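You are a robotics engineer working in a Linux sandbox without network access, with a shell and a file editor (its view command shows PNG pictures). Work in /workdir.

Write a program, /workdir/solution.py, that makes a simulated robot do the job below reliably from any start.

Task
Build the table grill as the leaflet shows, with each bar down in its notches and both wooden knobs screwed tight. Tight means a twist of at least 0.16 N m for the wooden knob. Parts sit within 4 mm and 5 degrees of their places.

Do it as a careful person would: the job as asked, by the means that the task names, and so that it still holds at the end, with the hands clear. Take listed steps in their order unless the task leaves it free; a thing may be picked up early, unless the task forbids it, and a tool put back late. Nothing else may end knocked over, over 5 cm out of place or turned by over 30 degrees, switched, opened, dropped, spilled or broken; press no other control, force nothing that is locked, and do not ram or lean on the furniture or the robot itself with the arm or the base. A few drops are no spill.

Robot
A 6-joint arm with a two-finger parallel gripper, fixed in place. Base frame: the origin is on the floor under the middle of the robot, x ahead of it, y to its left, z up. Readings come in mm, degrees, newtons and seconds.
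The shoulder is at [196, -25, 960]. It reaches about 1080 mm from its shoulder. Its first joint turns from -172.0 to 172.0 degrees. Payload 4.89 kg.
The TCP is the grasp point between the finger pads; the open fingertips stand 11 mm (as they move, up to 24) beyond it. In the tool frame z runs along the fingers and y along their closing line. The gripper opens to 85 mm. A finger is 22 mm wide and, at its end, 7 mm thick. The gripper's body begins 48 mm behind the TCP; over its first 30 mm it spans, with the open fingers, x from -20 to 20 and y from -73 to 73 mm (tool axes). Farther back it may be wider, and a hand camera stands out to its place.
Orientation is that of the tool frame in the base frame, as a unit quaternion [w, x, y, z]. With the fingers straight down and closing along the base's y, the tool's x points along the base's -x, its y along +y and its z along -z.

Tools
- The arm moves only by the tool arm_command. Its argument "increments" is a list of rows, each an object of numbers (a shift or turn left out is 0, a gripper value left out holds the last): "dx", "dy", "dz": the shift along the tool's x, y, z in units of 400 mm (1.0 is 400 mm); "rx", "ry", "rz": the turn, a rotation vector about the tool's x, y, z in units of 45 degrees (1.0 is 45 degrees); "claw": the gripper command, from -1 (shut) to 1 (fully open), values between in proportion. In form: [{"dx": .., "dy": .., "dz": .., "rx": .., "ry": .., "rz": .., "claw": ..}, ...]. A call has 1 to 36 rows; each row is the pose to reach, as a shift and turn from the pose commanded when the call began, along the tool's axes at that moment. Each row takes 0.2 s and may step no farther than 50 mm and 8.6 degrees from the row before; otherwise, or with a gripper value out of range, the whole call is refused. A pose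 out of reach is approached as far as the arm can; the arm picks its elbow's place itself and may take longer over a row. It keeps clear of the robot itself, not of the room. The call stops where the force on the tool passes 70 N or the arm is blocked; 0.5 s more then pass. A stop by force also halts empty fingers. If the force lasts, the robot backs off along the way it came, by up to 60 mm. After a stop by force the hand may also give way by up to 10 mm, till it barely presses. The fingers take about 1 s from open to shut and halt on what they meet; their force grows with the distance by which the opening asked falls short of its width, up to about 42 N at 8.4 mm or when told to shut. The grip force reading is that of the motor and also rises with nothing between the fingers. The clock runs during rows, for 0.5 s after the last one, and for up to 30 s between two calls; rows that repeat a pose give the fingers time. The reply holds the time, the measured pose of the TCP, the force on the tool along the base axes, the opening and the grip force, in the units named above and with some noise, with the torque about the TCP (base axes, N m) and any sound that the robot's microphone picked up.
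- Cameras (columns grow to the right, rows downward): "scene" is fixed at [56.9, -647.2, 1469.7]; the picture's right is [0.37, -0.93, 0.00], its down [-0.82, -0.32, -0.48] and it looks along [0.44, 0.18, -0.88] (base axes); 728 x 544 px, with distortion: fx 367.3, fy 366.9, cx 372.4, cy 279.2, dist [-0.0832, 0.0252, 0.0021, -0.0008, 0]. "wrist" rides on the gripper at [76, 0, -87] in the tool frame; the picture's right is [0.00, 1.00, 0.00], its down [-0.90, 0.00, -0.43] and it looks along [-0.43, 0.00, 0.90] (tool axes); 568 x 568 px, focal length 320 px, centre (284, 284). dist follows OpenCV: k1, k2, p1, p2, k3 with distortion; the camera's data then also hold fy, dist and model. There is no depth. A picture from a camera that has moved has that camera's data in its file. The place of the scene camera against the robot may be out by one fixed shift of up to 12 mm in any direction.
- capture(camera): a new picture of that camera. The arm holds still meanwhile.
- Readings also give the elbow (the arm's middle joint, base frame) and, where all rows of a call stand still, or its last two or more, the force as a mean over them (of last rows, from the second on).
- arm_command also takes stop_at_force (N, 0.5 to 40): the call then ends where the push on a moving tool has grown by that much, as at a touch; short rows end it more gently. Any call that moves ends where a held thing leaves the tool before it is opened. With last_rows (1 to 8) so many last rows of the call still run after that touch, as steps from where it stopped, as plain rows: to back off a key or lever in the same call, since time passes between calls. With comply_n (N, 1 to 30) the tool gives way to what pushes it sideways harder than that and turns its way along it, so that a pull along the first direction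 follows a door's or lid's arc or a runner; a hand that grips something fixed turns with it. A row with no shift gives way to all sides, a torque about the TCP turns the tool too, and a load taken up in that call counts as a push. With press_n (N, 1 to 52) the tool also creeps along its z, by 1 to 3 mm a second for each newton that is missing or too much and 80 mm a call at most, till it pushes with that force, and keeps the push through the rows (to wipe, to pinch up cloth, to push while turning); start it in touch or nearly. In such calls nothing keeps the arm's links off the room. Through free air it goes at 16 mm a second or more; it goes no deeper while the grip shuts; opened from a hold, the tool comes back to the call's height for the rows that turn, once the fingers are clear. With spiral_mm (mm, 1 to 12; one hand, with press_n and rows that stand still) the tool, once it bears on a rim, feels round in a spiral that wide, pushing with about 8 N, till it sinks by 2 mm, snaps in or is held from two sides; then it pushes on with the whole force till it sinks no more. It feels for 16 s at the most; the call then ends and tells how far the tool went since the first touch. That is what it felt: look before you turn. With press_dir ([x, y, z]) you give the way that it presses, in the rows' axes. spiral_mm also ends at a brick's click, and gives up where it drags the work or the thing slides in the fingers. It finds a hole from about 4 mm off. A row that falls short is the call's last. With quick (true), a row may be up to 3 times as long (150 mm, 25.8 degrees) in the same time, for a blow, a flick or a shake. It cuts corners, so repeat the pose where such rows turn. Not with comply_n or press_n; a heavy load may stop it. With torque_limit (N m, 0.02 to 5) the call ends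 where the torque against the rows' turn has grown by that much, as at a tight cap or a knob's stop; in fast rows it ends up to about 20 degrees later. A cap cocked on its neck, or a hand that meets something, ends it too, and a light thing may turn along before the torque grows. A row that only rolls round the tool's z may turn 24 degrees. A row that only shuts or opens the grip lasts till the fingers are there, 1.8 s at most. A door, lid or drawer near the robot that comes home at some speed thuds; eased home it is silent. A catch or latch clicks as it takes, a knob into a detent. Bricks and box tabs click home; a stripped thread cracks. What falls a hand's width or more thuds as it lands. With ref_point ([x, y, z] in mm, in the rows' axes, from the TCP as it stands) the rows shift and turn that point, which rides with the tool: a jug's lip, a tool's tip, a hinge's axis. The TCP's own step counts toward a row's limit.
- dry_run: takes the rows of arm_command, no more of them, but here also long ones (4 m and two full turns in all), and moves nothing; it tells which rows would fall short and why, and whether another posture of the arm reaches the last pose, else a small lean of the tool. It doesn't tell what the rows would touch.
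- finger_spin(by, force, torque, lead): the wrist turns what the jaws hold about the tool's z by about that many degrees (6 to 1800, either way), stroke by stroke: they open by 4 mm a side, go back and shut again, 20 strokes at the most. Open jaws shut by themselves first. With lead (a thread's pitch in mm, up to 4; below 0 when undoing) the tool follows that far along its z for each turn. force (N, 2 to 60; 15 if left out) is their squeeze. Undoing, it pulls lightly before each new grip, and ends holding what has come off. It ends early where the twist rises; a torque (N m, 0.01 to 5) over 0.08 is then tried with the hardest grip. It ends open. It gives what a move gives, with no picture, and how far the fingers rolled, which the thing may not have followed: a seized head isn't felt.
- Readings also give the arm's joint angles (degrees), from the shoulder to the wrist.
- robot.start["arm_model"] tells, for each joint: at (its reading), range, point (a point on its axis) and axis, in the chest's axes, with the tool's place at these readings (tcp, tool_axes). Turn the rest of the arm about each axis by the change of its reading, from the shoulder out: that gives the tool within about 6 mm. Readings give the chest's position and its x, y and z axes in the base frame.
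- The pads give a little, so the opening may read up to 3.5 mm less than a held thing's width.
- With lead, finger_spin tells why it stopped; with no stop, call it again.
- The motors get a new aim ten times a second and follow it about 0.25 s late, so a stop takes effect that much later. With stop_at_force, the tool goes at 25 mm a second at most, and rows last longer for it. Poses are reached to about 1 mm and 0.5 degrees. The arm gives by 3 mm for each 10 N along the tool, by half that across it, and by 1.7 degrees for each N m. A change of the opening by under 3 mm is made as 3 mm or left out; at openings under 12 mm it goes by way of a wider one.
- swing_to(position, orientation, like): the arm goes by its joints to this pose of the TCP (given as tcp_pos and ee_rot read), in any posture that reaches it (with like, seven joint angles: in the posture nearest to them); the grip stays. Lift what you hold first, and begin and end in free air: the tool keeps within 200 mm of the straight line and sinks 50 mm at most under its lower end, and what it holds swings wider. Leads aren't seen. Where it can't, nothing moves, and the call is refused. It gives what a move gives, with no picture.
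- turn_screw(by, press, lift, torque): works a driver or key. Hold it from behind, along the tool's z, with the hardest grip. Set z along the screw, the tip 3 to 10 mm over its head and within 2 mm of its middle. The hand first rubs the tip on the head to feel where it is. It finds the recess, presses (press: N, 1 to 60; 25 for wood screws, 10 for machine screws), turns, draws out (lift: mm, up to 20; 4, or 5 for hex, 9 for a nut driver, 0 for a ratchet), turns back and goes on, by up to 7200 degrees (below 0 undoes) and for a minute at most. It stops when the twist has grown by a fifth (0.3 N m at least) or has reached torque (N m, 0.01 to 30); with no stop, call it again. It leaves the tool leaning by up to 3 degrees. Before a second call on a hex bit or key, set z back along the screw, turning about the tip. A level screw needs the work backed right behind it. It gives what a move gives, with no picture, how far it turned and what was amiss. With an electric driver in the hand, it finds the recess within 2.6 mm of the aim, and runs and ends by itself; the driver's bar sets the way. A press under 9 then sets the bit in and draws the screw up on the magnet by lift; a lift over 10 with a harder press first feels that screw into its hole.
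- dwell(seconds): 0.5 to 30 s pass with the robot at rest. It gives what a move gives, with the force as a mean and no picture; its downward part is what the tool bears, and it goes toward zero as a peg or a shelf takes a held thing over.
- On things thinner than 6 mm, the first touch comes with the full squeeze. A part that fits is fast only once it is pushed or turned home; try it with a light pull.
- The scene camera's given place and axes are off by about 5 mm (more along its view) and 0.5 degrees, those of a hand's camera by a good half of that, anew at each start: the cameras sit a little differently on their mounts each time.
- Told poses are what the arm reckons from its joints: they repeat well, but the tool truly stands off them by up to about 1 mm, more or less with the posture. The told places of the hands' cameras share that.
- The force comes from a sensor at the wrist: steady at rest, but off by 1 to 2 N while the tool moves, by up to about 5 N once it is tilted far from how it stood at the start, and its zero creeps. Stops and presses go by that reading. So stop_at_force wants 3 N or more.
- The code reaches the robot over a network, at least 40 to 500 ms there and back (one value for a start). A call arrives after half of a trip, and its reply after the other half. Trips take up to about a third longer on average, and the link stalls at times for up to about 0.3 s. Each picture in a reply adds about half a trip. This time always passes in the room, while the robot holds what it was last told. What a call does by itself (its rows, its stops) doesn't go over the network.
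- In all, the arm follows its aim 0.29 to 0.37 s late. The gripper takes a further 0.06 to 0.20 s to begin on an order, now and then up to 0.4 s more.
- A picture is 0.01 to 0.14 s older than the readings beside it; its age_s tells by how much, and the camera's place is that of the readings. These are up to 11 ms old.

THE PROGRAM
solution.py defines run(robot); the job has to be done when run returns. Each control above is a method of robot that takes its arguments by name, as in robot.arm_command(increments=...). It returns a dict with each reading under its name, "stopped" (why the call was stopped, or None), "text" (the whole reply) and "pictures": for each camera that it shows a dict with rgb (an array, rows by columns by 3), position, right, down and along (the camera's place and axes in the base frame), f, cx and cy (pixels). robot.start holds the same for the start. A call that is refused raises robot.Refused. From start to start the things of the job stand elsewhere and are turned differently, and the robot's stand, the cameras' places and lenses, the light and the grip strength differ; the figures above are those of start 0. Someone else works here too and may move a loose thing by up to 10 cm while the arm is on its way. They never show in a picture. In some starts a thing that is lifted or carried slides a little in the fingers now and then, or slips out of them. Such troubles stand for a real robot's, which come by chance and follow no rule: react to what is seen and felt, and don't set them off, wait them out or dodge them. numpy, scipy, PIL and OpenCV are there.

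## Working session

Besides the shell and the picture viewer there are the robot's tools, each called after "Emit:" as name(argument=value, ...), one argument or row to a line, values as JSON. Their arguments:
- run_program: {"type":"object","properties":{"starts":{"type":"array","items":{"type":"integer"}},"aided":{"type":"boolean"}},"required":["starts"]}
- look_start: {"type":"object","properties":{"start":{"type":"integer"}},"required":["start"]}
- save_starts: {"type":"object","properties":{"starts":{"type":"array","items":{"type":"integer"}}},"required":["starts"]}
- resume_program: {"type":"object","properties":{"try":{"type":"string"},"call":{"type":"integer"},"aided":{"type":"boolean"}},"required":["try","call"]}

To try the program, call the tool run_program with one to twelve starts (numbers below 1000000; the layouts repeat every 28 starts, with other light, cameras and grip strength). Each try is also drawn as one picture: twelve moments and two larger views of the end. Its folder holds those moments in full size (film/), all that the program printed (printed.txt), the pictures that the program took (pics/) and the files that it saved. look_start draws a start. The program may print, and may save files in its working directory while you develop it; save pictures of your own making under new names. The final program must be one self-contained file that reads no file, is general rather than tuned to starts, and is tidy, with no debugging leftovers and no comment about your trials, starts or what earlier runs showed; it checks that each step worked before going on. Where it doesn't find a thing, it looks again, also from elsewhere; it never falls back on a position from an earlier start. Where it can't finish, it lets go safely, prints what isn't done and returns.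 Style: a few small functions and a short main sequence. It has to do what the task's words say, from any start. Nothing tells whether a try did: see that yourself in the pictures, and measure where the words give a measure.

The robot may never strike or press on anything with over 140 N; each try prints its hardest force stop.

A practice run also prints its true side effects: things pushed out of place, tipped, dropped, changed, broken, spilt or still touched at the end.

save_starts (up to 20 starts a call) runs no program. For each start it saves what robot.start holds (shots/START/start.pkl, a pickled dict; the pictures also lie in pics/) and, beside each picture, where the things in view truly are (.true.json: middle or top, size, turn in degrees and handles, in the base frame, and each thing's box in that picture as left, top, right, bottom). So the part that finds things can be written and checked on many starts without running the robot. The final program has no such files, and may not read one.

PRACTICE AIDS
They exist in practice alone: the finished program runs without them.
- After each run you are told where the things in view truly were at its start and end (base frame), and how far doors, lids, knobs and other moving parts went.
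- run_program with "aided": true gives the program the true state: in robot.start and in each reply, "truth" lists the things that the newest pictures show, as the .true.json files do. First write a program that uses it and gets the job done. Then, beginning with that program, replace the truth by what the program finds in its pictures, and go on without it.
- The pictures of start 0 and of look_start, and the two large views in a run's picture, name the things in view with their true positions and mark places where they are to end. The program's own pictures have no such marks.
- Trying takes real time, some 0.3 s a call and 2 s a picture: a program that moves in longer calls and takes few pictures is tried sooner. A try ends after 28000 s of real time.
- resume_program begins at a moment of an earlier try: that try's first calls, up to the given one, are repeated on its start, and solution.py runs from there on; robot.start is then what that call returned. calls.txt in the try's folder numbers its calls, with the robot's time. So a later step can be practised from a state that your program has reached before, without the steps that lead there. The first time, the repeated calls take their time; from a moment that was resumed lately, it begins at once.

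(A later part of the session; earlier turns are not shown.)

```bash
cd /workdir && wc -l src/*.py && cat src/a_geom.py src/b_models.py src/c_arm.py
```

```text
   57 src/a_geom.py
  171 src/b_models.py
  109 src/c_arm.py
  241 src/d_vision.py
  181 src/e_plan.py
  297 src/f_bench.py
  386 src/g_hands.py
   32 src/z_main.py
 1474 total
"""Builds the table grill: knobs, ash pan, coal grate, drip cup, gutter, combs and bars.

Poses are 4x4 matrices in the base frame (mm). Parts are found by matching their models to the
wrist camera's pictures, and every step is checked the same way before the next one begins.
"""
from copy import copy
from functools import lru_cache
from itertools import islice, product

import cv2
import numpy as np
from numpy.linalg import inv, norm
from scipy.spatial import ConvexHull
from scipy.spatial.distance import cdist
from scipy.spatial.transform import Rotation


# ---------------------------------------------------------------- poses

def frame(xyz=(0, 0, 0), yaw=0, pitch=0, roll=0):
    T = np.eye(4)
    T[:3, :3] = Rotation.from_euler("ZYX", [yaw, pitch, roll], degrees=True).as_matrix()
    T[:3, 3] = xyz
    return T


def screw(v):
    """The pose of a shift (mm) and a rotation vector (degrees), given as six numbers."""
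    T = np.eye(4)
    T[:3, :3] = Rotation.from_rotvec(v[3:], degrees=True).as_matrix()
    T[:3, 3] = v[:3]
    return T


def unscrew(T):
    return np.r_[T[:3, 3], Rotation.from_matrix(T[:3, :3]).as_rotvec(degrees=True)]


def apply(T, points):
    return np.asarray(points, float) @ T[:3, :3].T + T[:3, 3]


def raised(T, height):
    return frame((0, 0, height)) @ T


def tool(xyz, yaw=0, tilt=0):
    """A hand pointing down, leaning about its closing line (below 0: the camera side is up)."""
    return frame(xyz, yaw, 180 - tilt)


def line(A, B, mm=45, degrees=8):
    """Evenly spaced poses from A (left out) to B."""
    v = unscrew(inv(A) @ B)
    n = int(max(norm(v[:3]) / mm, norm(v[3:]) / degrees)) + 1
    return [A @ screw(v * i / n) for i in range(1, n + 1)]


# ---------------------------------------------------------------- models

RANDOM = np.random.default_rng(0)


def block(xs, ys, zs):
    return np.array(list(product(xs, ys, zs)), float)


def plate(outline, ys):
    return np.array([(x, y, z) for x, z in outline for y in ys], float)


def rod(x, y, profile, sides=24):
    angles = np.arange(sides) * 2 * np.pi / sides
    return np.array([(x + r * np.cos(a), y + r * np.sin(a), z) for r, z in profile for a in angles])


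def pot(y, inner, outer, foot, top):
    return [rod(0, y, [(outer, foot), (outer, top)]), rod(0, y, [(inner, top - 1), (inner, top + 0.3)])]


def mirrored(axis, *solids):
    return [*solids, *(solid * np.where(np.arange(3) == axis, -1, 1) for solid in solids)]


def across(solid):
    return solid[:, [1, 0, 2]]


def tray(length, width, wall, foot, top, flare=0):
    def side(out, half):
        return np.array([(out - d - t, s * (half - d), z) for d, z in ((flare, foot), (0, top))
                         for t in (0, wall) for s in (-1, 1)])
    floor = block((flare - length, length - flare), (flare - width, width - flare), (foot, foot + wall))
    return [floor, *mirrored(0, side(length, width)), *mirrored(1, across(side(width, length)))]


class Shape:
    """A union of convex solids, with points along its edges, their directions and their two face normals."""

    def __init__(self, solids, spacing=3):
        self.solids = solids
        hulls = [ConvexHull(solid) for solid in solids]
        self.planes = [np.unique(hull.equations.round(5), axis=0) for hull in hulls]
        rows = []
        for hull in hulls:
            for i, j in ((i, j) for i, beside in enumerate(hull.neighbors) for j in beside if j > i):
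                normals = hull.equations[[i, j], :3]
                if normals[0] @ normals[1] < 0.9999:
                    a, b = hull.points[np.intersect1d(hull.simplices[i], hull.simplices[j])]
                    n = int(max(norm(b - a) / spacing, norm(b - a) > 1.4))
                    rows += [[a + (b - a) * (k + 0.5) / n, (b - a) / norm(b - a), *normals] for k in range(n)]
        rows = np.array(rows)
        for one, other in ((2, 3), (3, 2)):
            inward = rows[:, one] * (rows[:, one] * rows[:, other]).sum(1)[:, None] - rows[:, other]
            rows = rows[self.distance(rows[:, 0] + 0.2 * (rows[:, one] + inward / norm(inward, axis=1)[:, None])) > 0]
        self.points, self.along, self.normals = rows[:, 0], rows[:, 1], rows[:, 2:]
        self.rarity = ((self.along @ self.along.T) ** 8).mean(1) ** -0.5
        self.middle = (self.points.min(0) + self.points.max(0)) / 2
        faces = np.vstack([hull.points[hull.simplices] for hull in hulls])
        areas = norm(np.cross(faces[:, 1] - faces[:, 0], faces[:, 2] - faces[:, 0]), axis=1) / 2
        faces = np.repeat(faces, (areas / 150).astype(int), axis=0)
        self.skin = np.r_[self.points, (RANDOM.dirichlet([1, 1, 1], len(faces))[..., None] * faces).sum(1)]

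    def distance(self, points):
        """How far at least each point lies outside the shape."""
        return np.min([(points @ p[:, :3].T + p[:, 3]).max(1) for p in self.planes], 0)

    def hides(self, points, eye, margin=-0.15):
        hidden = np.zeros(len(points), bool)
        for p in self.planes:
            a, b = points @ p[:, :3].T + p[:, 3] - margin, p[:, :3] @ eye + p[:, 3] - margin
            cut = a / (a - b + 1e-9)
            hidden |= np.where(a > 0, np.where(b < 0, cut, 9), 0).max(1) < np.where((b > 0) & (a <= 0), cut, 1).min(1)
        return hidden

    def outline(self, eye):
        """The indices of the points on contours and creases that show from eye."""
        facing = np.einsum("ij,ikj->ik", eye - self.points, self.normals) > 0
        sharp = (self.normals[:, 0] * self.normals[:, 1]).sum(1) < 0.75
        shown = np.flatnonzero((facing[:, 0] != facing[:, 1]) | (facing[:, 0] & sharp))
        return shown[~self.hides(self.points[shown], eye)]


def firebox_solids():
    def wall(outline):
        return across(plate(outline, (115, 118)))
    end = [wall([(-70, 29), (-53, 29), (-53, 82), (-54.5, 86), (-70, 86)]),
           wall([(70, 29), (53, 29), (53, 82), (54.5, 86), (70, 86)]),
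           wall([(-47, 29), (47, 29), (47, 82), (45.5, 86), (-45.5, 86), (-47, 82)]),
           block((115, 118), (-54, -46), (29, 69)), block((115, 118), (46, 54), (29, 74.4)),
           block((102, 117), (-67, 67), (45, 53)),
           block((117, 172), (-14, 14), (63, 66)), rod(157.8, 0, [(4, 65), (4, 82)], 16),
           block((100, 117), (-111, -69), (65, 68)), block((114.4, 117), (-111, -82), (65, 78)),
           block((100, 117), (-112.3, -109.4), (65, 78)), block((100, 117), (-84, -81.5), (65, 78)),
           *mirrored(1, rod(100, 54, [(6.5, 0), (6.5, 30)], 12))]
    return [block((-118, 118), (-70, 70), (29, 32)), *mirrored(1, block((-118, 118), (67, 70), (29, 86))),
            *mirrored(0, *end), *pot(-97.2, 18.8, 21.8, 25, 37)]


def grate_solids():
    bars = [block((-113, 113), (y - 2.75, y + 2.75), (0, 3.8)) for y in np.arange(-4, 5) * 15.53]
    rails = [block(xs, (-64.9, 64.9), (0, 3.8)) for xs in ((-113, -106), (-4, 4), (106, 113))]
    return [*bars, *rails, block((-7.2, 7.2), (-19.5, 19.5), (1, 21.5))]


def comb_solids(ys):
    keel = plate([(-110, 0), (110, 0), (115, 10), (115, 12), (-115, 12), (-115, 10)], ys)
    end = plate([(107.7, 10), (126, 10), (126, 37), (114, 51), (109.5, 51), (107.7, 47)], ys)
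    flanks = plate([(-19, 11), (19, 11), (19, 36), (6.3, 47), (-6.3, 47), (-19, 36)], ys)
    top = plate([(-6.3, 47), (6.3, 47), (4.8, 51), (-4.8, 51)], ys)
    return [keel, *mirrored(0, end, flanks[flanks[:, 0] < 9] + (114, 0, 0)),
            *(solid + (x, 0, 0) for solid in (flanks, top) for x in range(-76, 77, 38))]


def bar_solids():
    return mirrored(0, plate([(0, 6), (12.2, 16.6), (10.2, 17.4), (0, 8.8)], (-95, 95)),
                    block((10.2, 12.2), (-95, 95), (16.6, 23)))


def fingertip(width):
    return np.interp(width, [0, 20, 40, 60, 85], [23.8, 24.1, 22.4, 18.7, 10.7])


@lru_cache(None)
def hand(width):
    """The hand at this opening: fingers, palm, wrist and, last, the camera."""
    tip, gap, knuckle = fingertip(width), width / 2, 66 + width / 12
    pad = plate([(gap, tip), (gap + 7, tip), (gap + 8, tip - 38), (gap, tip - 38)], (-11, 11))
    back = plate([(gap + 7, tip - 6), (gap + 13.5, tip - 6), (gap + 14.7, tip - 31), (gap + 7, tip - 31)], (-7.5, 7.5))
    joint = block((gap + 7, gap + 21), (-14, 14), (tip - 31, tip - 42))
    link = plate([(gap, tip - 38), (gap + 30, tip - 42), (knuckle, -66), (knuckle, -95), (6, -85), (6, -70)], (-18, 18))
    palm = plate([(-8, -48), (8, -48), (20, -55), (20, -80), (-20, -80), (-20, -55)], (-30, 30))
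    return Shape([*mirrored(1, across(pad), across(back), across(joint), across(link)), palm, rod(0, 0, [(38, -66), (44, -200)], 12),
                  block((-62, -30), (-15, 15), (-90, -125)), block((62, 105), (-18, 18), (-78, -125))], 6)


SHAPES = {
    "firebox": Shape(firebox_solids()),
    "knob": Shape([rod(0, 0, [(11, 0), (11, 18)]), rod(0, 0, [(11.2, 17.3), (16, 23.2), (16, 39.5), (12, 45)]),
                   rod(0, 0, [(4.6, -0.3), (4.6, 1)], 12)], 2),
    "ash pan": Shape([*tray(100, 64.5, 1.5, 0, 12, 2), block((-6, 6), (-23, 23), (1, 19))]),
    "coal grate": Shape(grate_solids(), 4),
    "drip cup": Shape(pot(0, 15.3, 18, 0, 31)),
    "gutter": Shape([*tray(113.5, 11, 2, 0, 19), rod(0, 0, [(4, -0.3), (4, 2.3)], 16)]),
    "comb": Shape(comb_solids((-2, 2))),
    "bar": Shape(bar_solids()),
    "leaflet": Shape([plate([(0, 0), (134, 265), (137, 265), (3, 0)], (-210, 210))], 6),
    "rack": Shape([*mirrored(1, *comb_solids((60, 68))), *mirrored(0, block((89, 101), (-61, 61), (0, 12)))]),
    "stand": Shape([block((-75, 75), (-33, 33), (0, 6)), *mirrored(1, *(block((-75, 75), ys, (5, 17)) for ys in ((9, 16.3), (21.7, 29))))]),
}


def rolled(name, T, angle, yaw=0):
    """A part's pose T, turned about the middle of the part: about its upright axis, then about its long one."""
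    middle = frame(SHAPES[name].middle)
    return T @ middle @ (frame(yaw=yaw, pitch=angle) if name == "bar" else frame(yaw=yaw, roll=angle)) @ inv(middle)


def laid(name, angle):
    """The pose of a part that lies on the plane z = 0, rolled by that angle."""
    T = rolled(name, frame(-SHAPES[name].middle), angle)
    return raised(T, -apply(T, np.vstack(SHAPES[name].solids))[:, 2].min())


def heading(name, T):
    """The compass direction of a part's long axis."""
    x, y, _ = T[:3, int(name == "bar")]
    return np.degrees(np.arctan2(y, x))

# ---------------------------------------------------------------- arm

SHOULDER = np.array([60, 0, 960])
UPPER_ARM, FOREARM, SIDE, WRIST, TOOL = 425, 392, 134, 100, 242
FLIP = frame(pitch=180)


def bearing(T):
    return np.degrees(np.arctan2(T[1, 3], T[0, 3] - SHOULDER[0]))


def radius(T):
    return norm((T[:3, 3] - SHOULDER)[:2])


def outward(T, distance):
    """T, shifted away from the robot."""
    return frame(apply(frame(yaw=bearing(T)), (distance, 0, 0))) @ T


def links(q):
    """The frames of the forearm's start and end, of the wrist and of the TCP at joint angles q."""
    elbow = frame(SHOULDER, q[0], q[1]) @ frame((0, 0, UPPER_ARM), pitch=q[2])
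    end = elbow @ frame((0, 0, FOREARM), pitch=-q[3])
    wrist = end @ frame((WRIST, SIDE, 0), roll=90 - q[4])
    return elbow, end, wrist, wrist @ frame((0, 0, -TOOL), -q[5]) @ FLIP


def joints(T, slack=0):
    """The joint angles that reach T with the elbow up, or None if they pass their safe ranges by over slack."""
    x, y, z = T[:3, 3] - TOOL * T[:3, 2] - SHOULDER
    out = np.sqrt(max(x * x + y * y - SIDE ** 2, 1))
    turn = np.degrees(np.arctan2(y, x) - np.arctan2(SIDE, out))
    pitch, roll, spin = Rotation.from_matrix((frame(yaw=-turn) @ T @ FLIP)[:3, :3]).as_euler("YXZ", degrees=True)
    out, z = out - WRIST * np.cos(np.radians(pitch)), z + WRIST * np.sin(np.radians(pitch))
    bend = np.arccos(np.clip((out ** 2 + z ** 2 - UPPER_ARM ** 2 - FOREARM ** 2) / (2 * UPPER_ARM * FOREARM), -1, 1))
    lift = np.arctan2(out, z) - np.arctan2(FOREARM * np.sin(bend), UPPER_ARM + FOREARM * np.cos(bend))
    lift, bend = np.degrees([lift, bend])
    if min(bend - 13, 145 - bend, pitch + 90, 45 - pitch, 66 - abs(roll), 170 - abs(spin)) > -slack:
        return np.array([turn, lift, bend, lift + bend - pitch, 90 - roll, -spin])


def drawn_in(T):
    """T, moved towards the robot until the arm is no longer stretched."""
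    while joints(T, 180)[2] < 13 and radius(T) > 400:
        T = outward(T, -5)
    return T


def swing(A, B):
    """Poses from A to B by way of the joints, which keeps them inside their ranges."""
    start, goal = joints(A, 180), joints(B, 180)
    n = 1
    while True:
        poses = [links(q)[-1] for q in np.linspace(start, goal, n + 1)]
        if all(len(line(P, Q)) == 1 for P, Q in zip(poses, poses[1:])):
            return poses[1:]
        n += 1 + n // 8


class Arm:
    """Keeps track of the commanded pose, from which the robot counts each call's rows.
    Its poses are those of the jaws, which stand a little off the told TCP."""

    def __init__(self, robot):
        self.robot, self.width, self.jaws = robot, 85, np.eye(4)
        self.note(robot.start, 1)

    def note(self, reply, trust):
        w, x, y, z = reply["ee_rot"]
        self.reply = reply
        self.pose = screw([*reply["tcp_pos"], *Rotation.from_quat([x, y, z, w]).as_rotvec(degrees=True)]) @ self.jaws
        self.aim = self.pose if trust == 1 else self.aim @ screw(trust * unscrew(inv(self.aim) @ self.pose))

    def follow(self, poses, width=None, **limits):
        """Moves through the poses; False if the move was cut short."""
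        self.width = self.width if width is None else width
        poses = [*poses, poses[-1]]
        while poses:
            steps = [unscrew(self.jaws @ inv(self.aim) @ T @ inv(self.jaws)) for T in poses[:36]]
            steps = steps[:next((i for i, step in enumerate(steps) if norm(step[3:]) > 170), 36)]
            rows = [dict(zip(("dx", "dy", "dz", "rx", "ry", "rz"), (step / np.repeat([400, 45], 3)).tolist()),
                         claw=self.width / 42.5 - 1) for step in steps]
            reply = self.robot.arm_command(increments=rows, **limits)
            self.aim, poses = poses[len(rows) - 1], poses[len(rows):]
            if reply["stopped"] or "out of reach" in reply["text"]:
                self.note(reply, 1)
                return False
            self.note(reply, 0 if limits or poses else 0.4)
        return True

    def move(self, T, width=None):
        return self.follow(line(self.aim, T), width)

    def feel(self, *poses, force=5):
        """Moves slowly through the poses, the last stretch more slowly still, or until the hand meets something."""
        poses = [self.aim, *poses]
        steps = [4] * (len(poses) - 2) + [1.5]
        return self.follow([T for A, B, mm in zip(poses, poses[1:], steps) for T in line(A, B, mm, 1)], stop_at_force=force)

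    def press(self, poses, force, **search):
        """Moves through the poses while it pushes down with that force."""
        self.follow(poses, press_n=force, press_dir=(-self.aim[2, :3]).tolist(), **search)
        self.note(self.reply, 1)

    def grip(self, width):
        self.follow([self.aim], width)
        return self.reply["opening"]
```

```bash
cd /workdir && cat src/d_vision.py
```

```text
# ---------------------------------------------------------------- vision

CELL = 3
TINTS = {"firebox": (0.6, -0.17), "knob": (0.2, 0.25)}
GREY = (-0.17, -0.23)
LEVELS = {"firebox": 70, "knob": 25, "ash pan": 10, "coal grate": 3, "drip cup": 22, "gutter": 14, "comb": 30, "bar": 19}


def camera_pose(picture):
    T = np.eye(4)
    T[:3] = np.transpose([picture[key] for key in ("right", "down", "along", "position")])
    return screw(unscrew(T))


class View:
    """A wrist picture: where it was taken from, its log colours and its edges, the hand blanked out."""

    def __init__(self, picture, camera, mount, width):
        self.told = camera_pose(picture)
        self.tcp, self.pose, self.f = self.told @ inv(camera), self.told @ mount, picture["f"]
        self.centre = np.array([picture["cx"], picture["cy"]]) - 0.5
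        self.rgb = picture["rgb"].astype(np.float32)
        self.logs = cv2.GaussianBlur(np.log(self.rgb + 25), (0, 0), 0.6)
        free = np.pad(np.ones(np.subtract(self.rgb.shape[:2], 2), np.uint8), 1)
        for solid in hand(round(width)).solids[:9]:
            cv2.fillConvexPoly(free, self.silhouette(self.tcp, solid), 0)
        self.free = self.unknown = cv2.erode(free, np.ones((9, 9))).astype(np.float32)
        gy, gx = np.gradient(self.logs, axis=(0, 1))
        tensor = np.dstack([(gx * gx - gy * gy).sum(2), (2 * gx * gy).sum(2)])
        self.edges = tensor * (self.free / ((gx * gx + gy * gy).sum(2) + 0.04 ** 2))[..., None]

    def pixels(self, points):
        seen = apply(inv(self.pose), points)
        return seen[..., :2] / np.maximum(seen[..., 2:], 5) * self.f + self.centre

    def silhouette(self, T, solid):
        return cv2.convexHull(self.pixels(apply(T, solid)).astype(np.int32))

    def outline(self, shape, T, others):
        """The shape's edge points that this view shows, each with a second point along its edge:
        the farther off, the rarer and so the more telling that direction is."""
        eye = self.pose[:3, 3]
        shown = shape.outline(apply(inv(T), eye))
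        pairs = np.stack([shape.points[shown], (shape.points + shape.along * shape.rarity[:, None])[shown]])
        pairs = pairs[:, sample(self.free, self.pixels(apply(T, pairs[:1])))[0] > 0.99]
        for other, pose in others:
            pairs = pairs[:, ~other.hides(apply(inv(pose) @ T, pairs[0]), apply(inv(pose), eye))]
        return pairs

    def past(self, shape, T):
        """This view with the shape blanked out, so that what it hides counts neither for nor against."""
        view = copy(self)
        view.free = view.unknown = self.free.copy()
        for solid in shape.solids:
            cv2.fillConvexPoly(view.free, self.silhouette(T, solid), 0)
        return view

    def without(self, known):
        """This view less the edges of the known things, whose faces count for little."""
        view = copy(self)
        view.edges, view.unknown = self.edges.copy(), self.free.copy()
        for shape, T in known:
            shown = self.outline(shape, T, [other for other in known if other[1] is not T])[0]
            for pixel in self.pixels(apply(T, shown)).round().astype(int).tolist():
                cv2.circle(view.edges, pixel, 2, (0, 0), -1)
            for solid in shape.solids:
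                cv2.fillConvexPoly(view.unknown, self.silhouette(T, solid), 0.35)
        view.unknown *= self.free
        return view


def sample(image, pixels, kind=cv2.INTER_LINEAR):
    if not pixels.size:
        return np.zeros(pixels.shape[:-1] + image.shape[2:])
    pixels = pixels.astype(np.float32)
    return cv2.remap(image, pixels[..., 0], pixels[..., 1], kind)


def support(poses, outlines, blur):
    """For each pose, how well the outlines lie on picture edges of their direction: 1 at best."""
    total, weight = np.zeros(len(poses)), 1e-9
    for view, pairs in outlines:
        pairs = pairs[:, ::len(poses) * pairs.shape[1] // 150000 + 1]
        u = view.pixels(pairs[:, None] @ poses[:, :3, :3].transpose(0, 2, 1) + poses[:, None, :3, 3])
        width = blur * view.f / norm(poses[0, :3, 3] - view.pose[:3, 3])
        edges = sample(cv2.GaussianBlur(view.edges, (0, 0), width + 0.4), u[0])
        turn = 2 * np.arctan2(u[1, ..., 1] - u[0, ..., 1], u[1, ..., 0] - u[0, ..., 0])
        length = norm(u[1, 0] - u[0, 0], axis=1)
        total -= (edges[..., 0] * np.cos(turn) + edges[..., 1] * np.sin(turn)) @ length
        weight += length.sum()
    return total / weight


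def evidence(T, outlines):
    """How much picture edge the outlines at T account for. Edges that nearly coincide in a picture share the credit."""
    total = 0
    for view, (points, ahead) in outlines:
        u = view.pixels(apply(T, points))
        steps = (ahead - points) / np.exp(-cdist(u, u, "sqeuclidean") / 8).sum(1)[:, None] ** 0.7
        total += (support(T[None], [(view, np.stack([points, points + steps]))], 0)[0] - 0.35) * norm(steps, axis=1).sum()
    return total


def pulls(view, points, width):
    """The nearest picture edge across each outline point: its offset, its weight and the way it pulls."""
    u = view.pixels(points)
    along = (u[1] - u[0]) / (norm(u[1] - u[0], axis=1)[:, None] + 1e-9)
    normal = along[:, ::-1] * (-1, 1)
    steps = np.arange(-2 * width - 2, 2 * width + 2.1, 0.5)
    probe = u[0][:, None] + steps[:, None] * normal[:, None]
    profile = sum(sample(view.logs, probe + k * along[:, None], cv2.INTER_CUBIC) for k in (-1.5, 0, 1.5)) / 3
    slope = norm(profile[:, 2:] - profile[:, :-2], axis=2)
    a, b, c = slope[:, :-2], slope[:, 1:-1], slope[:, 2:]
    offset = steps[2:-2] + 0.25 * (a - c) / np.minimum(a - 2 * b + c, -1e-6)
    weight = np.where((b >= a) & (b > c), b ** 2 / (b ** 2 + 0.07 ** 2) * np.exp(-0.5 * (offset / width) ** 2), 0)
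    best = np.arange(len(weight)), weight.argmax(1)
    seen = apply(inv(view.pose), points[0])
    way = np.c_[normal, -(normal * seen[:, :2]).sum(1) / seen[:, 2]] * view.f / seen[:, 2:]
    return offset[best], weight[best], way @ view.pose[:3, :3].T


def levers(points, way, axes):
    """How the pulls change as the points shift along and turn about the given axes."""
    way = way @ axes[:3, :3]
    return np.c_[way, np.radians(np.cross(apply(inv(axes), points), way))]


def snap(T, outlines, leeway, axes, widths=(2, 1.5, 1, 1, 0.8, 0.8)):
    """T, moved within the leeway (along and about axes) until the outlines lie on the edges."""
    v, prior = np.zeros(6), 8 / (np.square(leeway) + 1e-9)
    for width in widths:
        A, b, moved = np.diag(prior), -prior * v, axes @ screw(v)
        for view, pairs in outlines:
            points = apply(moved @ inv(axes) @ T, pairs)
            offset, weight, way = pulls(view, points, width)
            J = levers(points[0], way, moved)
            A, b = A + J.T @ (J * weight[:, None]), b + J.T @ (weight * offset)
        v = unscrew(screw(v) @ screw(1.4 * np.linalg.solve(A, b)))
    return axes @ screw(v) @ inv(axes) @ T


def outlines_of(shape, T, views, others=()):
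    found = [(view, view.outline(shape, T, others)) for view in views]
    return [(view, pairs) for view, pairs in found if pairs.shape[1] > 10]


def fit(shape, T, views, leeway, axes=None, others=()):
    """The pose that the views support best, and that support. In case of doubt it is the one next to T."""
    axes = frame(apply(T, shape.middle)) if axes is None else axes
    outlines, leeway = outlines_of(shape, T, views, others), np.array(leeway, float)
    if not outlines:
        return T, 0
    tries, count = np.zeros((1, 6)), 1500
    for share in (1, 0.3, 0.1):
        tries = np.r_[tries, tries[np.arange(count) % len(tries)] + RANDOM.uniform(-share, share, (count, 6)) * leeway]
        poses = np.tile(np.eye(4), (len(tries), 1, 1))
        poses[:, :3, :3], poses[:, :3, 3] = Rotation.from_rotvec(tries[:, 3:], degrees=True).as_matrix(), tries[:, :3]
        poses = axes @ poses @ inv(axes) @ T
        order = np.argsort(-support(poses, outlines, share * leeway[:3].max() / 10))
        tries, count = tries[order[:12]], 400
    results = []
    for pose in (T, poses[order[0]]):
        outlines = outlines_of(shape, pose, views, others)
        pose = snap(pose, outlines, leeway, axes)
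        results.append((pose, support(pose[None], outlines, 0)[0]))
    near, far = results
    return far if far[1] > near[1] + 0.025 else near


def calibrate(shape, T, views):
    """Fits the shape's pose and the camera's true seat on the hand together: the support, the pose and the seat."""
    mount = np.eye(4)
    for width in (6, 5, 4, 3, 3, 2, 2, 1.5, 1.5, 1, 1, 1, 0.8, 0.8):
        A, b = np.diag([1, 1, 1, 1e9, 1e9, 1, 1, 1, 1, 50, 50, 50.0]), np.zeros(12)
        for view in views:
            view.pose = view.told @ mount
        outlines = outlines_of(shape, T, views)
        for view, pairs in outlines:
            points = apply(T, pairs)
            offset, weight, way = pulls(view, points, width)
            J = np.c_[levers(points[0], way, T), -levers(points[0], way, view.pose)]
            A, b = A + J.T @ (J * weight[:, None]), b + J.T @ (weight * offset)
        step = 1.4 * np.linalg.solve(A, b)
        T, mount = T @ screw(step[:6]), mount @ screw(step[6:])
    return support(T[None], outlines, 0)[0], T, mount


def jaws_seen(view):
    """Where the wide open jaws stand against the told TCP, by the edges of their pads."""
    corners = np.array([(-9.8, 42.3, -18), (-9.8, 42.3, 8.9), (9.4, 42.3, 8.9), (9.4, 50.6, 8.9), (9.4, 50.6, -25.9), (9.4, 42.3, -25.9)])
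    edges = [(np.linspace(a, b, 14)[2:-2], (b - a) / norm(b - a)) for pad in mirrored(1, corners) for a, b in zip(pad, pad[1:])]
    pairs = np.hstack([[points, points + along] for points, along in edges])
    return unscrew(inv(view.tcp) @ snap(view.tcp, [(view, pairs)], (2, 2, 2, 0, 0, 0), view.tcp, (4, 3, 3, 2, 2, 1.5, 1, 1, 0.8)))


def plan_view(views, images, grid):
    """The mean of one image for each view at a grid of points."""
    total, count = 0, 1e-3
    for view, image in zip(views, images):
        u = view.pixels(grid)
        total, count = total + sample(image * view.unknown, u), count + sample(view.free, u)
    return total / count


def likeness(name, views):
    """For each view, how much each pixel has the named thing's colour rather than the table's."""
    logs = [np.log(cv2.GaussianBlur(view.rgb, (0, 0), 0.8) + 6) for view in views]
    colours = [np.dstack([-np.diff(log), log.mean(2)]) for log in logs]
    lit = np.vstack([colour[view.free > 0][::50] for view, colour in zip(views, colours)])
    table = np.median(lit[(lit[:, 0] > 0.08) & (lit[:, 1] > lit[:, 0])], axis=0)
    result = []
    for colour in (colour - table for colour in colours):
        tint = np.float32(TINTS.get(name, GREY))
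        share = colour[..., :2] @ tint / (tint @ tint)
        aside = norm(colour[..., :2] - share[..., None] * tint, axis=2) / norm(tint)
        like = np.clip(2 * share - 0.4 - 2 * np.maximum(aside - 0.35 * share, 0), 0, 1)
        dark = np.clip(0.8 * like - 2 * colour[..., 2] - 0.8, 0, 1)
        result.append(dark if name == "comb" else like)
    return result


def sightings(name, rest, views, centre, reach):
    """Rough poses, best first, at which the thing's footprint has its colour and the rim around it has not."""
    solids = [apply(rest, solid) for solid in SHAPES[name].solids[:3 if name == "firebox" else None]]
    x, y = np.meshgrid(*(centre[k] + np.arange(-reach, reach, CELL) for k in (0, 1)))
    plan = plan_view(views, likeness(name, views), np.dstack([x, y, np.full(x.shape, apply(rest, (0, 0, LEVELS[name]))[2])]))
    band = 8 if name == "firebox" else 3
    half = int(norm(np.vstack(solids)[:, :2], axis=1).max() / CELL) + 2 * band + 4
    yaws, scores = np.arange(0, 360 if name == "knob" else 180, 4 if half > 30 else 20), []
    for yaw in yaws:
        foot = np.zeros((2 * half + 1,) * 2, np.uint8)
        for solid in solids:
            corners = (apply(frame(yaw=yaw), solid)[:, :2] / CELL + half) * 16
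            cv2.fillConvexPoly(foot, cv2.convexHull(corners.astype(np.int32)), 1, shift=4)
        foot = cv2.dilate(foot, np.ones((3, 3)), iterations=3 * (name == "comb"))
        rim = cv2.dilate(foot, np.ones((3, 3)), iterations=band) - foot
        scores.append(cv2.filter2D(plan, -1, foot / foot.sum() - rim / rim.sum()))
    best, turn = np.max(scores, 0), np.argmax(scores, 0)
    peaks = sorted(zip(*np.nonzero((best == cv2.dilate(best, np.ones((9, 9)))) & (best > 0.1))), key=lambda at: -best[at])
    return [(frame((x[at], y[at], 0), yaws[turn[at]]) @ rest, best[at]) for at in peaks]
```

```bash
cd /workdir && cat src/e_plan.py
```

```text
# ---------------------------------------------------------------- grasps

ROUND, FLAT, LONG = ("knob", "drip cup"), ("ash pan", "coal grate"), ("gutter", "comb", "bar")
LIFT = 38
SHALLOW = 100
SCOOP = 30
NOTCHES = (-95, -57, -19, 19, 57, 95)
LEANS = (0, 10, -10, 20, -20, -30, 30, -38, 38, -42, 42, -45, -48, -52, -56)
SLOPE = np.degrees(np.arctan2(74.4 - 69, 100))
STEPS = [
    *(("knob", frame((x, 0, 66))) for x in (-157.8, 157.8)),
    ("ash pan", frame((0, 0, 32))),
    ("coal grate", frame((0, 0, 53))),
    ("drip cup", frame((0, -97.2, 28))),
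    ("gutter", frame((0, -97, 68))),
    ("comb", frame((0, -50, 59))),
    ("comb", frame((0, 50, 64.4))),
    *(("bar", frame((x, 0, 92), roll=SLOPE)) for x in NOTCHES),
]


class Grasp:
    """A hand pose in a part's frame (or in base), given by the fingertips. The jaws open by play beyond width,
    and where there is little room on one side, the open hand may keep to the other side by shift."""

    def __init__(self, tip, width, play, yaw=0, tilt=0, cost=0, shift=0, base=frame()):
        self.pose = base @ tool(tip, yaw, tilt) @ frame((0, 0, -fingertip(width)))
        self.width, self.opening, self.cost, self.shift, self.spot = width, width + play, cost, shift, (*tip[:2], width)


def dip(tilt):
    """How far the corner of a leaning fingertip hangs below its middle."""
    return 11 * abs(np.sin(np.radians(tilt)))


def round_grasps(height, width, tilts):
    """Grasps across a cylinder. Those from its side reach as far round it as the table allows where it lies."""
    depths = [8 if abs(tilt) < 45 else (14 - dip(abs(tilt) - 90)) / abs(np.sin(np.radians(tilt))) for tilt in tilts]
    return [Grasp(apply(frame((0, 0, height), pitch=-tilt), (0, 0, -depth)), width, play, 0, tilt, 20 - play)
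            for tilt, depth in zip(tilts, depths) for play in (18, 10)]


def handle_grasps(height, thickness, length):
    return [Grasp((0, 0, height + dip(tilt)), width, 15, yaw, tilt, cost)
            for width, yaw, cost in ((thickness, 90, 0), (length, 0, 10)) for tilt in LEANS]


def lying_grasps(name, angles, offsets, height, play, tilts, shift=0):
    """Grasps across a long part that lies rolled by one of the angles."""
    grasps = []
    for angle, x in product(angles, offsets):
        rest = frame(yaw=-heading(name, frame())) @ laid(name, angle)
        points = apply(rest, SHAPES[name].points)
        ys = points[abs(points[:, 0] - x) < 11.5, 1]
        grasps += [Grasp((x, (ys.min() + ys.max()) / 2, height + dip(tilt)), np.ptp(ys), play, yaw, tilt, SHALLOW + abs(x) / 2, shift, inv(rest))
                   for yaw in (0, 180) for tilt in tilts]
    return grasps


GRASPS = {
    "firebox": [Grasp((0, 68.5, 68), 3, 11)],
    "knob": [*round_grasps(31, 32, (0, -60, -52, -70, 60, 52, 70, 80, -80, 90, -90, 100, -100, 110, -110, 125)),
             *round_grasps(6, 22, (90, -90, 115, -115))],
    "ash pan": handle_grasps(4, 12, 46),
    "coal grate": handle_grasps(6.5, 14.4, 39),
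    "drip cup": [*(Grasp((0, 0, 12 + dip(tilt)), 36, 14, 0, tilt) for tilt in LEANS[:6]),
                 *round_grasps(20, 36, (45, -45, 60, -60, 90, -90)), *round_grasps(8, 36, (130, -130))],
    "gutter": [*(Grasp((x, 0, z + dip(tilt)), 22, 7, 0, tilt, abs(x) / 2 + cost, 2.6) for x in (0, 25, -25, -50, -70)
                 for z, cost in ((3.5, 0), (12.5, SHALLOW)) for tilt in LEANS[:8]),
               *lying_grasps("gutter", (90, 180), (0, 45, -45), 11, 20, (0, 20), 9.5)],
    # A comb that lies flat is taken by its edges and laid over a rim, where the wide open jaws can scoop it up.
    "comb": [*(Grasp((x, 0, z + dip(tilt)), 4, 10, 0, tilt, abs(x) / 2 + cost) for z, cost in ((26, 0), (33, 40), (41, SHALLOW))
               for x in (0, 38, -38, 76, -76) for tilt in LEANS[:5]),
             *(Grasp((x, 0, 26), 4, 52, 0, tilt, abs(x) / 2 + 90) for x in (0, 38, -38) for tilt in (0, 20, -20)),
             *lying_grasps("comb", range(66, 115, 8), (0, 38, -38), 0.8, 10, (0,), 3.5)],
    # Between two bars there is room for the fingertips only. A bar that has rolled over is taken by a flank and the far rim.
    "bar": [*(Grasp((0, y, 8 + dip(tilt)), 24.4, 8, 90, tilt, abs(y) / 2) for y in (0, 40, -40, 79, -79) for tilt in LEANS[:6]),
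            *(Grasp((0, y, 18.3 + abs(tilt) / 8), 24.4, 6, 90, tilt, SHALLOW + abs(y) / 2) for y in (0, 30, -30) for tilt in LEANS[:6]),
            *lying_grasps("bar", (41, 180), (0, 50, -50), 1, 8, (0, 20)), *lying_grasps("bar", (131,), (0,), 8, 8, (0, 20))],
}


def turns(name):
    """The turns about its upright axis that leave a part looking the same."""
    return [frame(yaw=yaw) for yaw in range(0, 360, 15 if name in ROUND else 180)]


def clearance(T, width, obstacles, level):
    """The least gap between the hand or the wrist at T and the obstacle points or the table."""
    q = joints(T, 7)
    if q is None:
        return -99
    elbow, end, wrist, _ = links(q)
    bones = np.r_[np.linspace(elbow[:3, 3], end[:3, 3], 9)[4:], apply(wrist, [(0, 0, 25), (0, 0, -30)]),
                  apply(end, [(0, -10, 0), (0, 60, 0), (-25, SIDE, 0), (40, SIDE, 0)])]
    near = apply(inv(T), obstacles)
    near = near[norm(near - (0, 0, -60), axis=1) < 150]
    low = bones[bones[:, 2] < obstacles[:, 2].max() + 70]
    gaps = [hand(round(width)).distance(near), apply(T, hand(round(width)).points)[:, 2] - level,
            bones[:, 2] - level - 55, cdist(low, obstacles[::5]).ravel() - 55]
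    return np.concatenate(gaps).min()


def between_pads(g, T, points):
    """Whether any of the points would lie well between the pads in the grasp at T."""
    return (abs(apply(inv(T), points) - (0, 0, fingertip(g.width) - 19)) < (9, g.opening / 2, 16)).all(1).any()


def over(T, level):
    """The pose at carrying height above T."""
    return drawn_in(raised(T, max(level + 195 - T[2, 3], 0)))


def backed(T, distance):
    """The hand pose T, drawn upward in the plane of the pads."""
    up = np.array([0, 0, 1]) - T[2, 1] * T[:3, 1]
    return frame(distance * up / norm(up)) @ T


def aside(g, T, obstacles, level):
    """The pose of the open hand about the grasp at T."""
    options = [T @ frame((0, y, 0)) for y in (0, g.shift, -g.shift) if g.shift]
    return next((P for P in options if clearance(P, g.opening, obstacles, level) > 0.4), T)


def approach_cost(g, T, lift, obstacles, level):
    """How awkward it is to come down to the grasp at T from lift above it; infinite if that can't be done."""
    if T[2, 2] > -0.3 or joints(T) is None or joints(raised(T, lift)) is None or joints(over(T, level), 3) is None:
        return np.inf
    gap = np.inf
    for P in (aside(g, T, obstacles, level), backed(T, LIFT / 2), *line(raised(T, lift), over(T, level), 60), raised(T, lift)):
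        if (gap := min(gap, clearance(P, g.opening, obstacles, level))) < 0.4:
            return np.inf
    lean, slant = np.degrees([np.arccos(-T[2, 2] * 0.99999), abs(np.arcsin(T[2, 1]))])
    return lean + 3 * slant + 3 * max(10 - gap, 0) + abs(joints(T)[5]) / 20


def ways(name, poses, obstacles, level, grasps=None, lift=LIFT):
    """For each grasp that works on a part at one of the poses: the least cost of coming there, and that hand pose."""
    found = {}
    for g in GRASPS[name] if grasps is None else grasps:
        options = [pose @ turn @ g.pose for pose in poses for turn in turns(name)]
        costs = [approach_cost(g, T, lift, obstacles, level) for T in options]
        if min(costs) < np.inf:
            found[g] = min(costs), options[np.argmin(costs)]
    return found


def picks(name, pose, obstacles, level, grasps=None, skew=0):
    """The ways to take a part at that pose. The closing jaws may turn it by skew, right a bar, or raise a comb."""
    if name == "comb" and pose[2, 2] < 0.5:
        wide = [g for g in grasps or GRASPS[name] if g.opening > g.width + 40]
        scooped = ways(name, [pose @ frame(roll=-SCOOP * np.sign(pose[2, 1]))], np.r_[obstacles, apply(pose, SHAPES[name].skin)], level, wide)
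        return {**scooped, **ways(name, [pose], obstacles, level, grasps)}
    poses = [pose @ frame(yaw=yaw) for yaw in {skew, -skew}]
    if name == "bar" and pose[2, 2] > 0.85:
        poses = [max((rolled(name, pose, angle) for angle in range(-30, 31)), key=lambda T: T[2, 2])]
    found = ways(name, poses, obstacles, level, grasps)
    if name == "comb" and not found:
        return ways(name, [rolled(name, pose, angle) for angle in (4, -4, 8, -8)], obstacles, level, grasps)
    return found


def best_way(here, there):
    """The least awkward grasp that works at both ends, and the hand poses there, or None."""
    g = min((g for g in here if g in there), key=lambda g: g.cost + here[g][0] + there[g][0], default=None)
    return g and (g, here[g][1], there[g][1])


def lift_of(seat):
    """How far above its seat a part hangs clear of the firebox and of what is on it."""
    return max(118 - seat[2, 3], LIFT)


def ways_to_seat(name, box, seat, obstacles, level):
    """A knob is first stood on its stud, and a bar is let into its notches from where the fingers still have room.
    A comb or the gutter may go in a little aslant, and then rights itself."""
    pivot, seat = frame(0.6 * SHAPES[name].middle), raised(seat, {"knob": 8, "bar": 10}.get(name, 0))
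    slants = (0, 3, -3, 6, -6) if name in ("comb", "gutter") else (0,)
    return ways(name, [box @ seat @ pivot @ frame(roll=slant) @ inv(pivot) for slant in slants], obstacles, level, lift=lift_of(seat))
```

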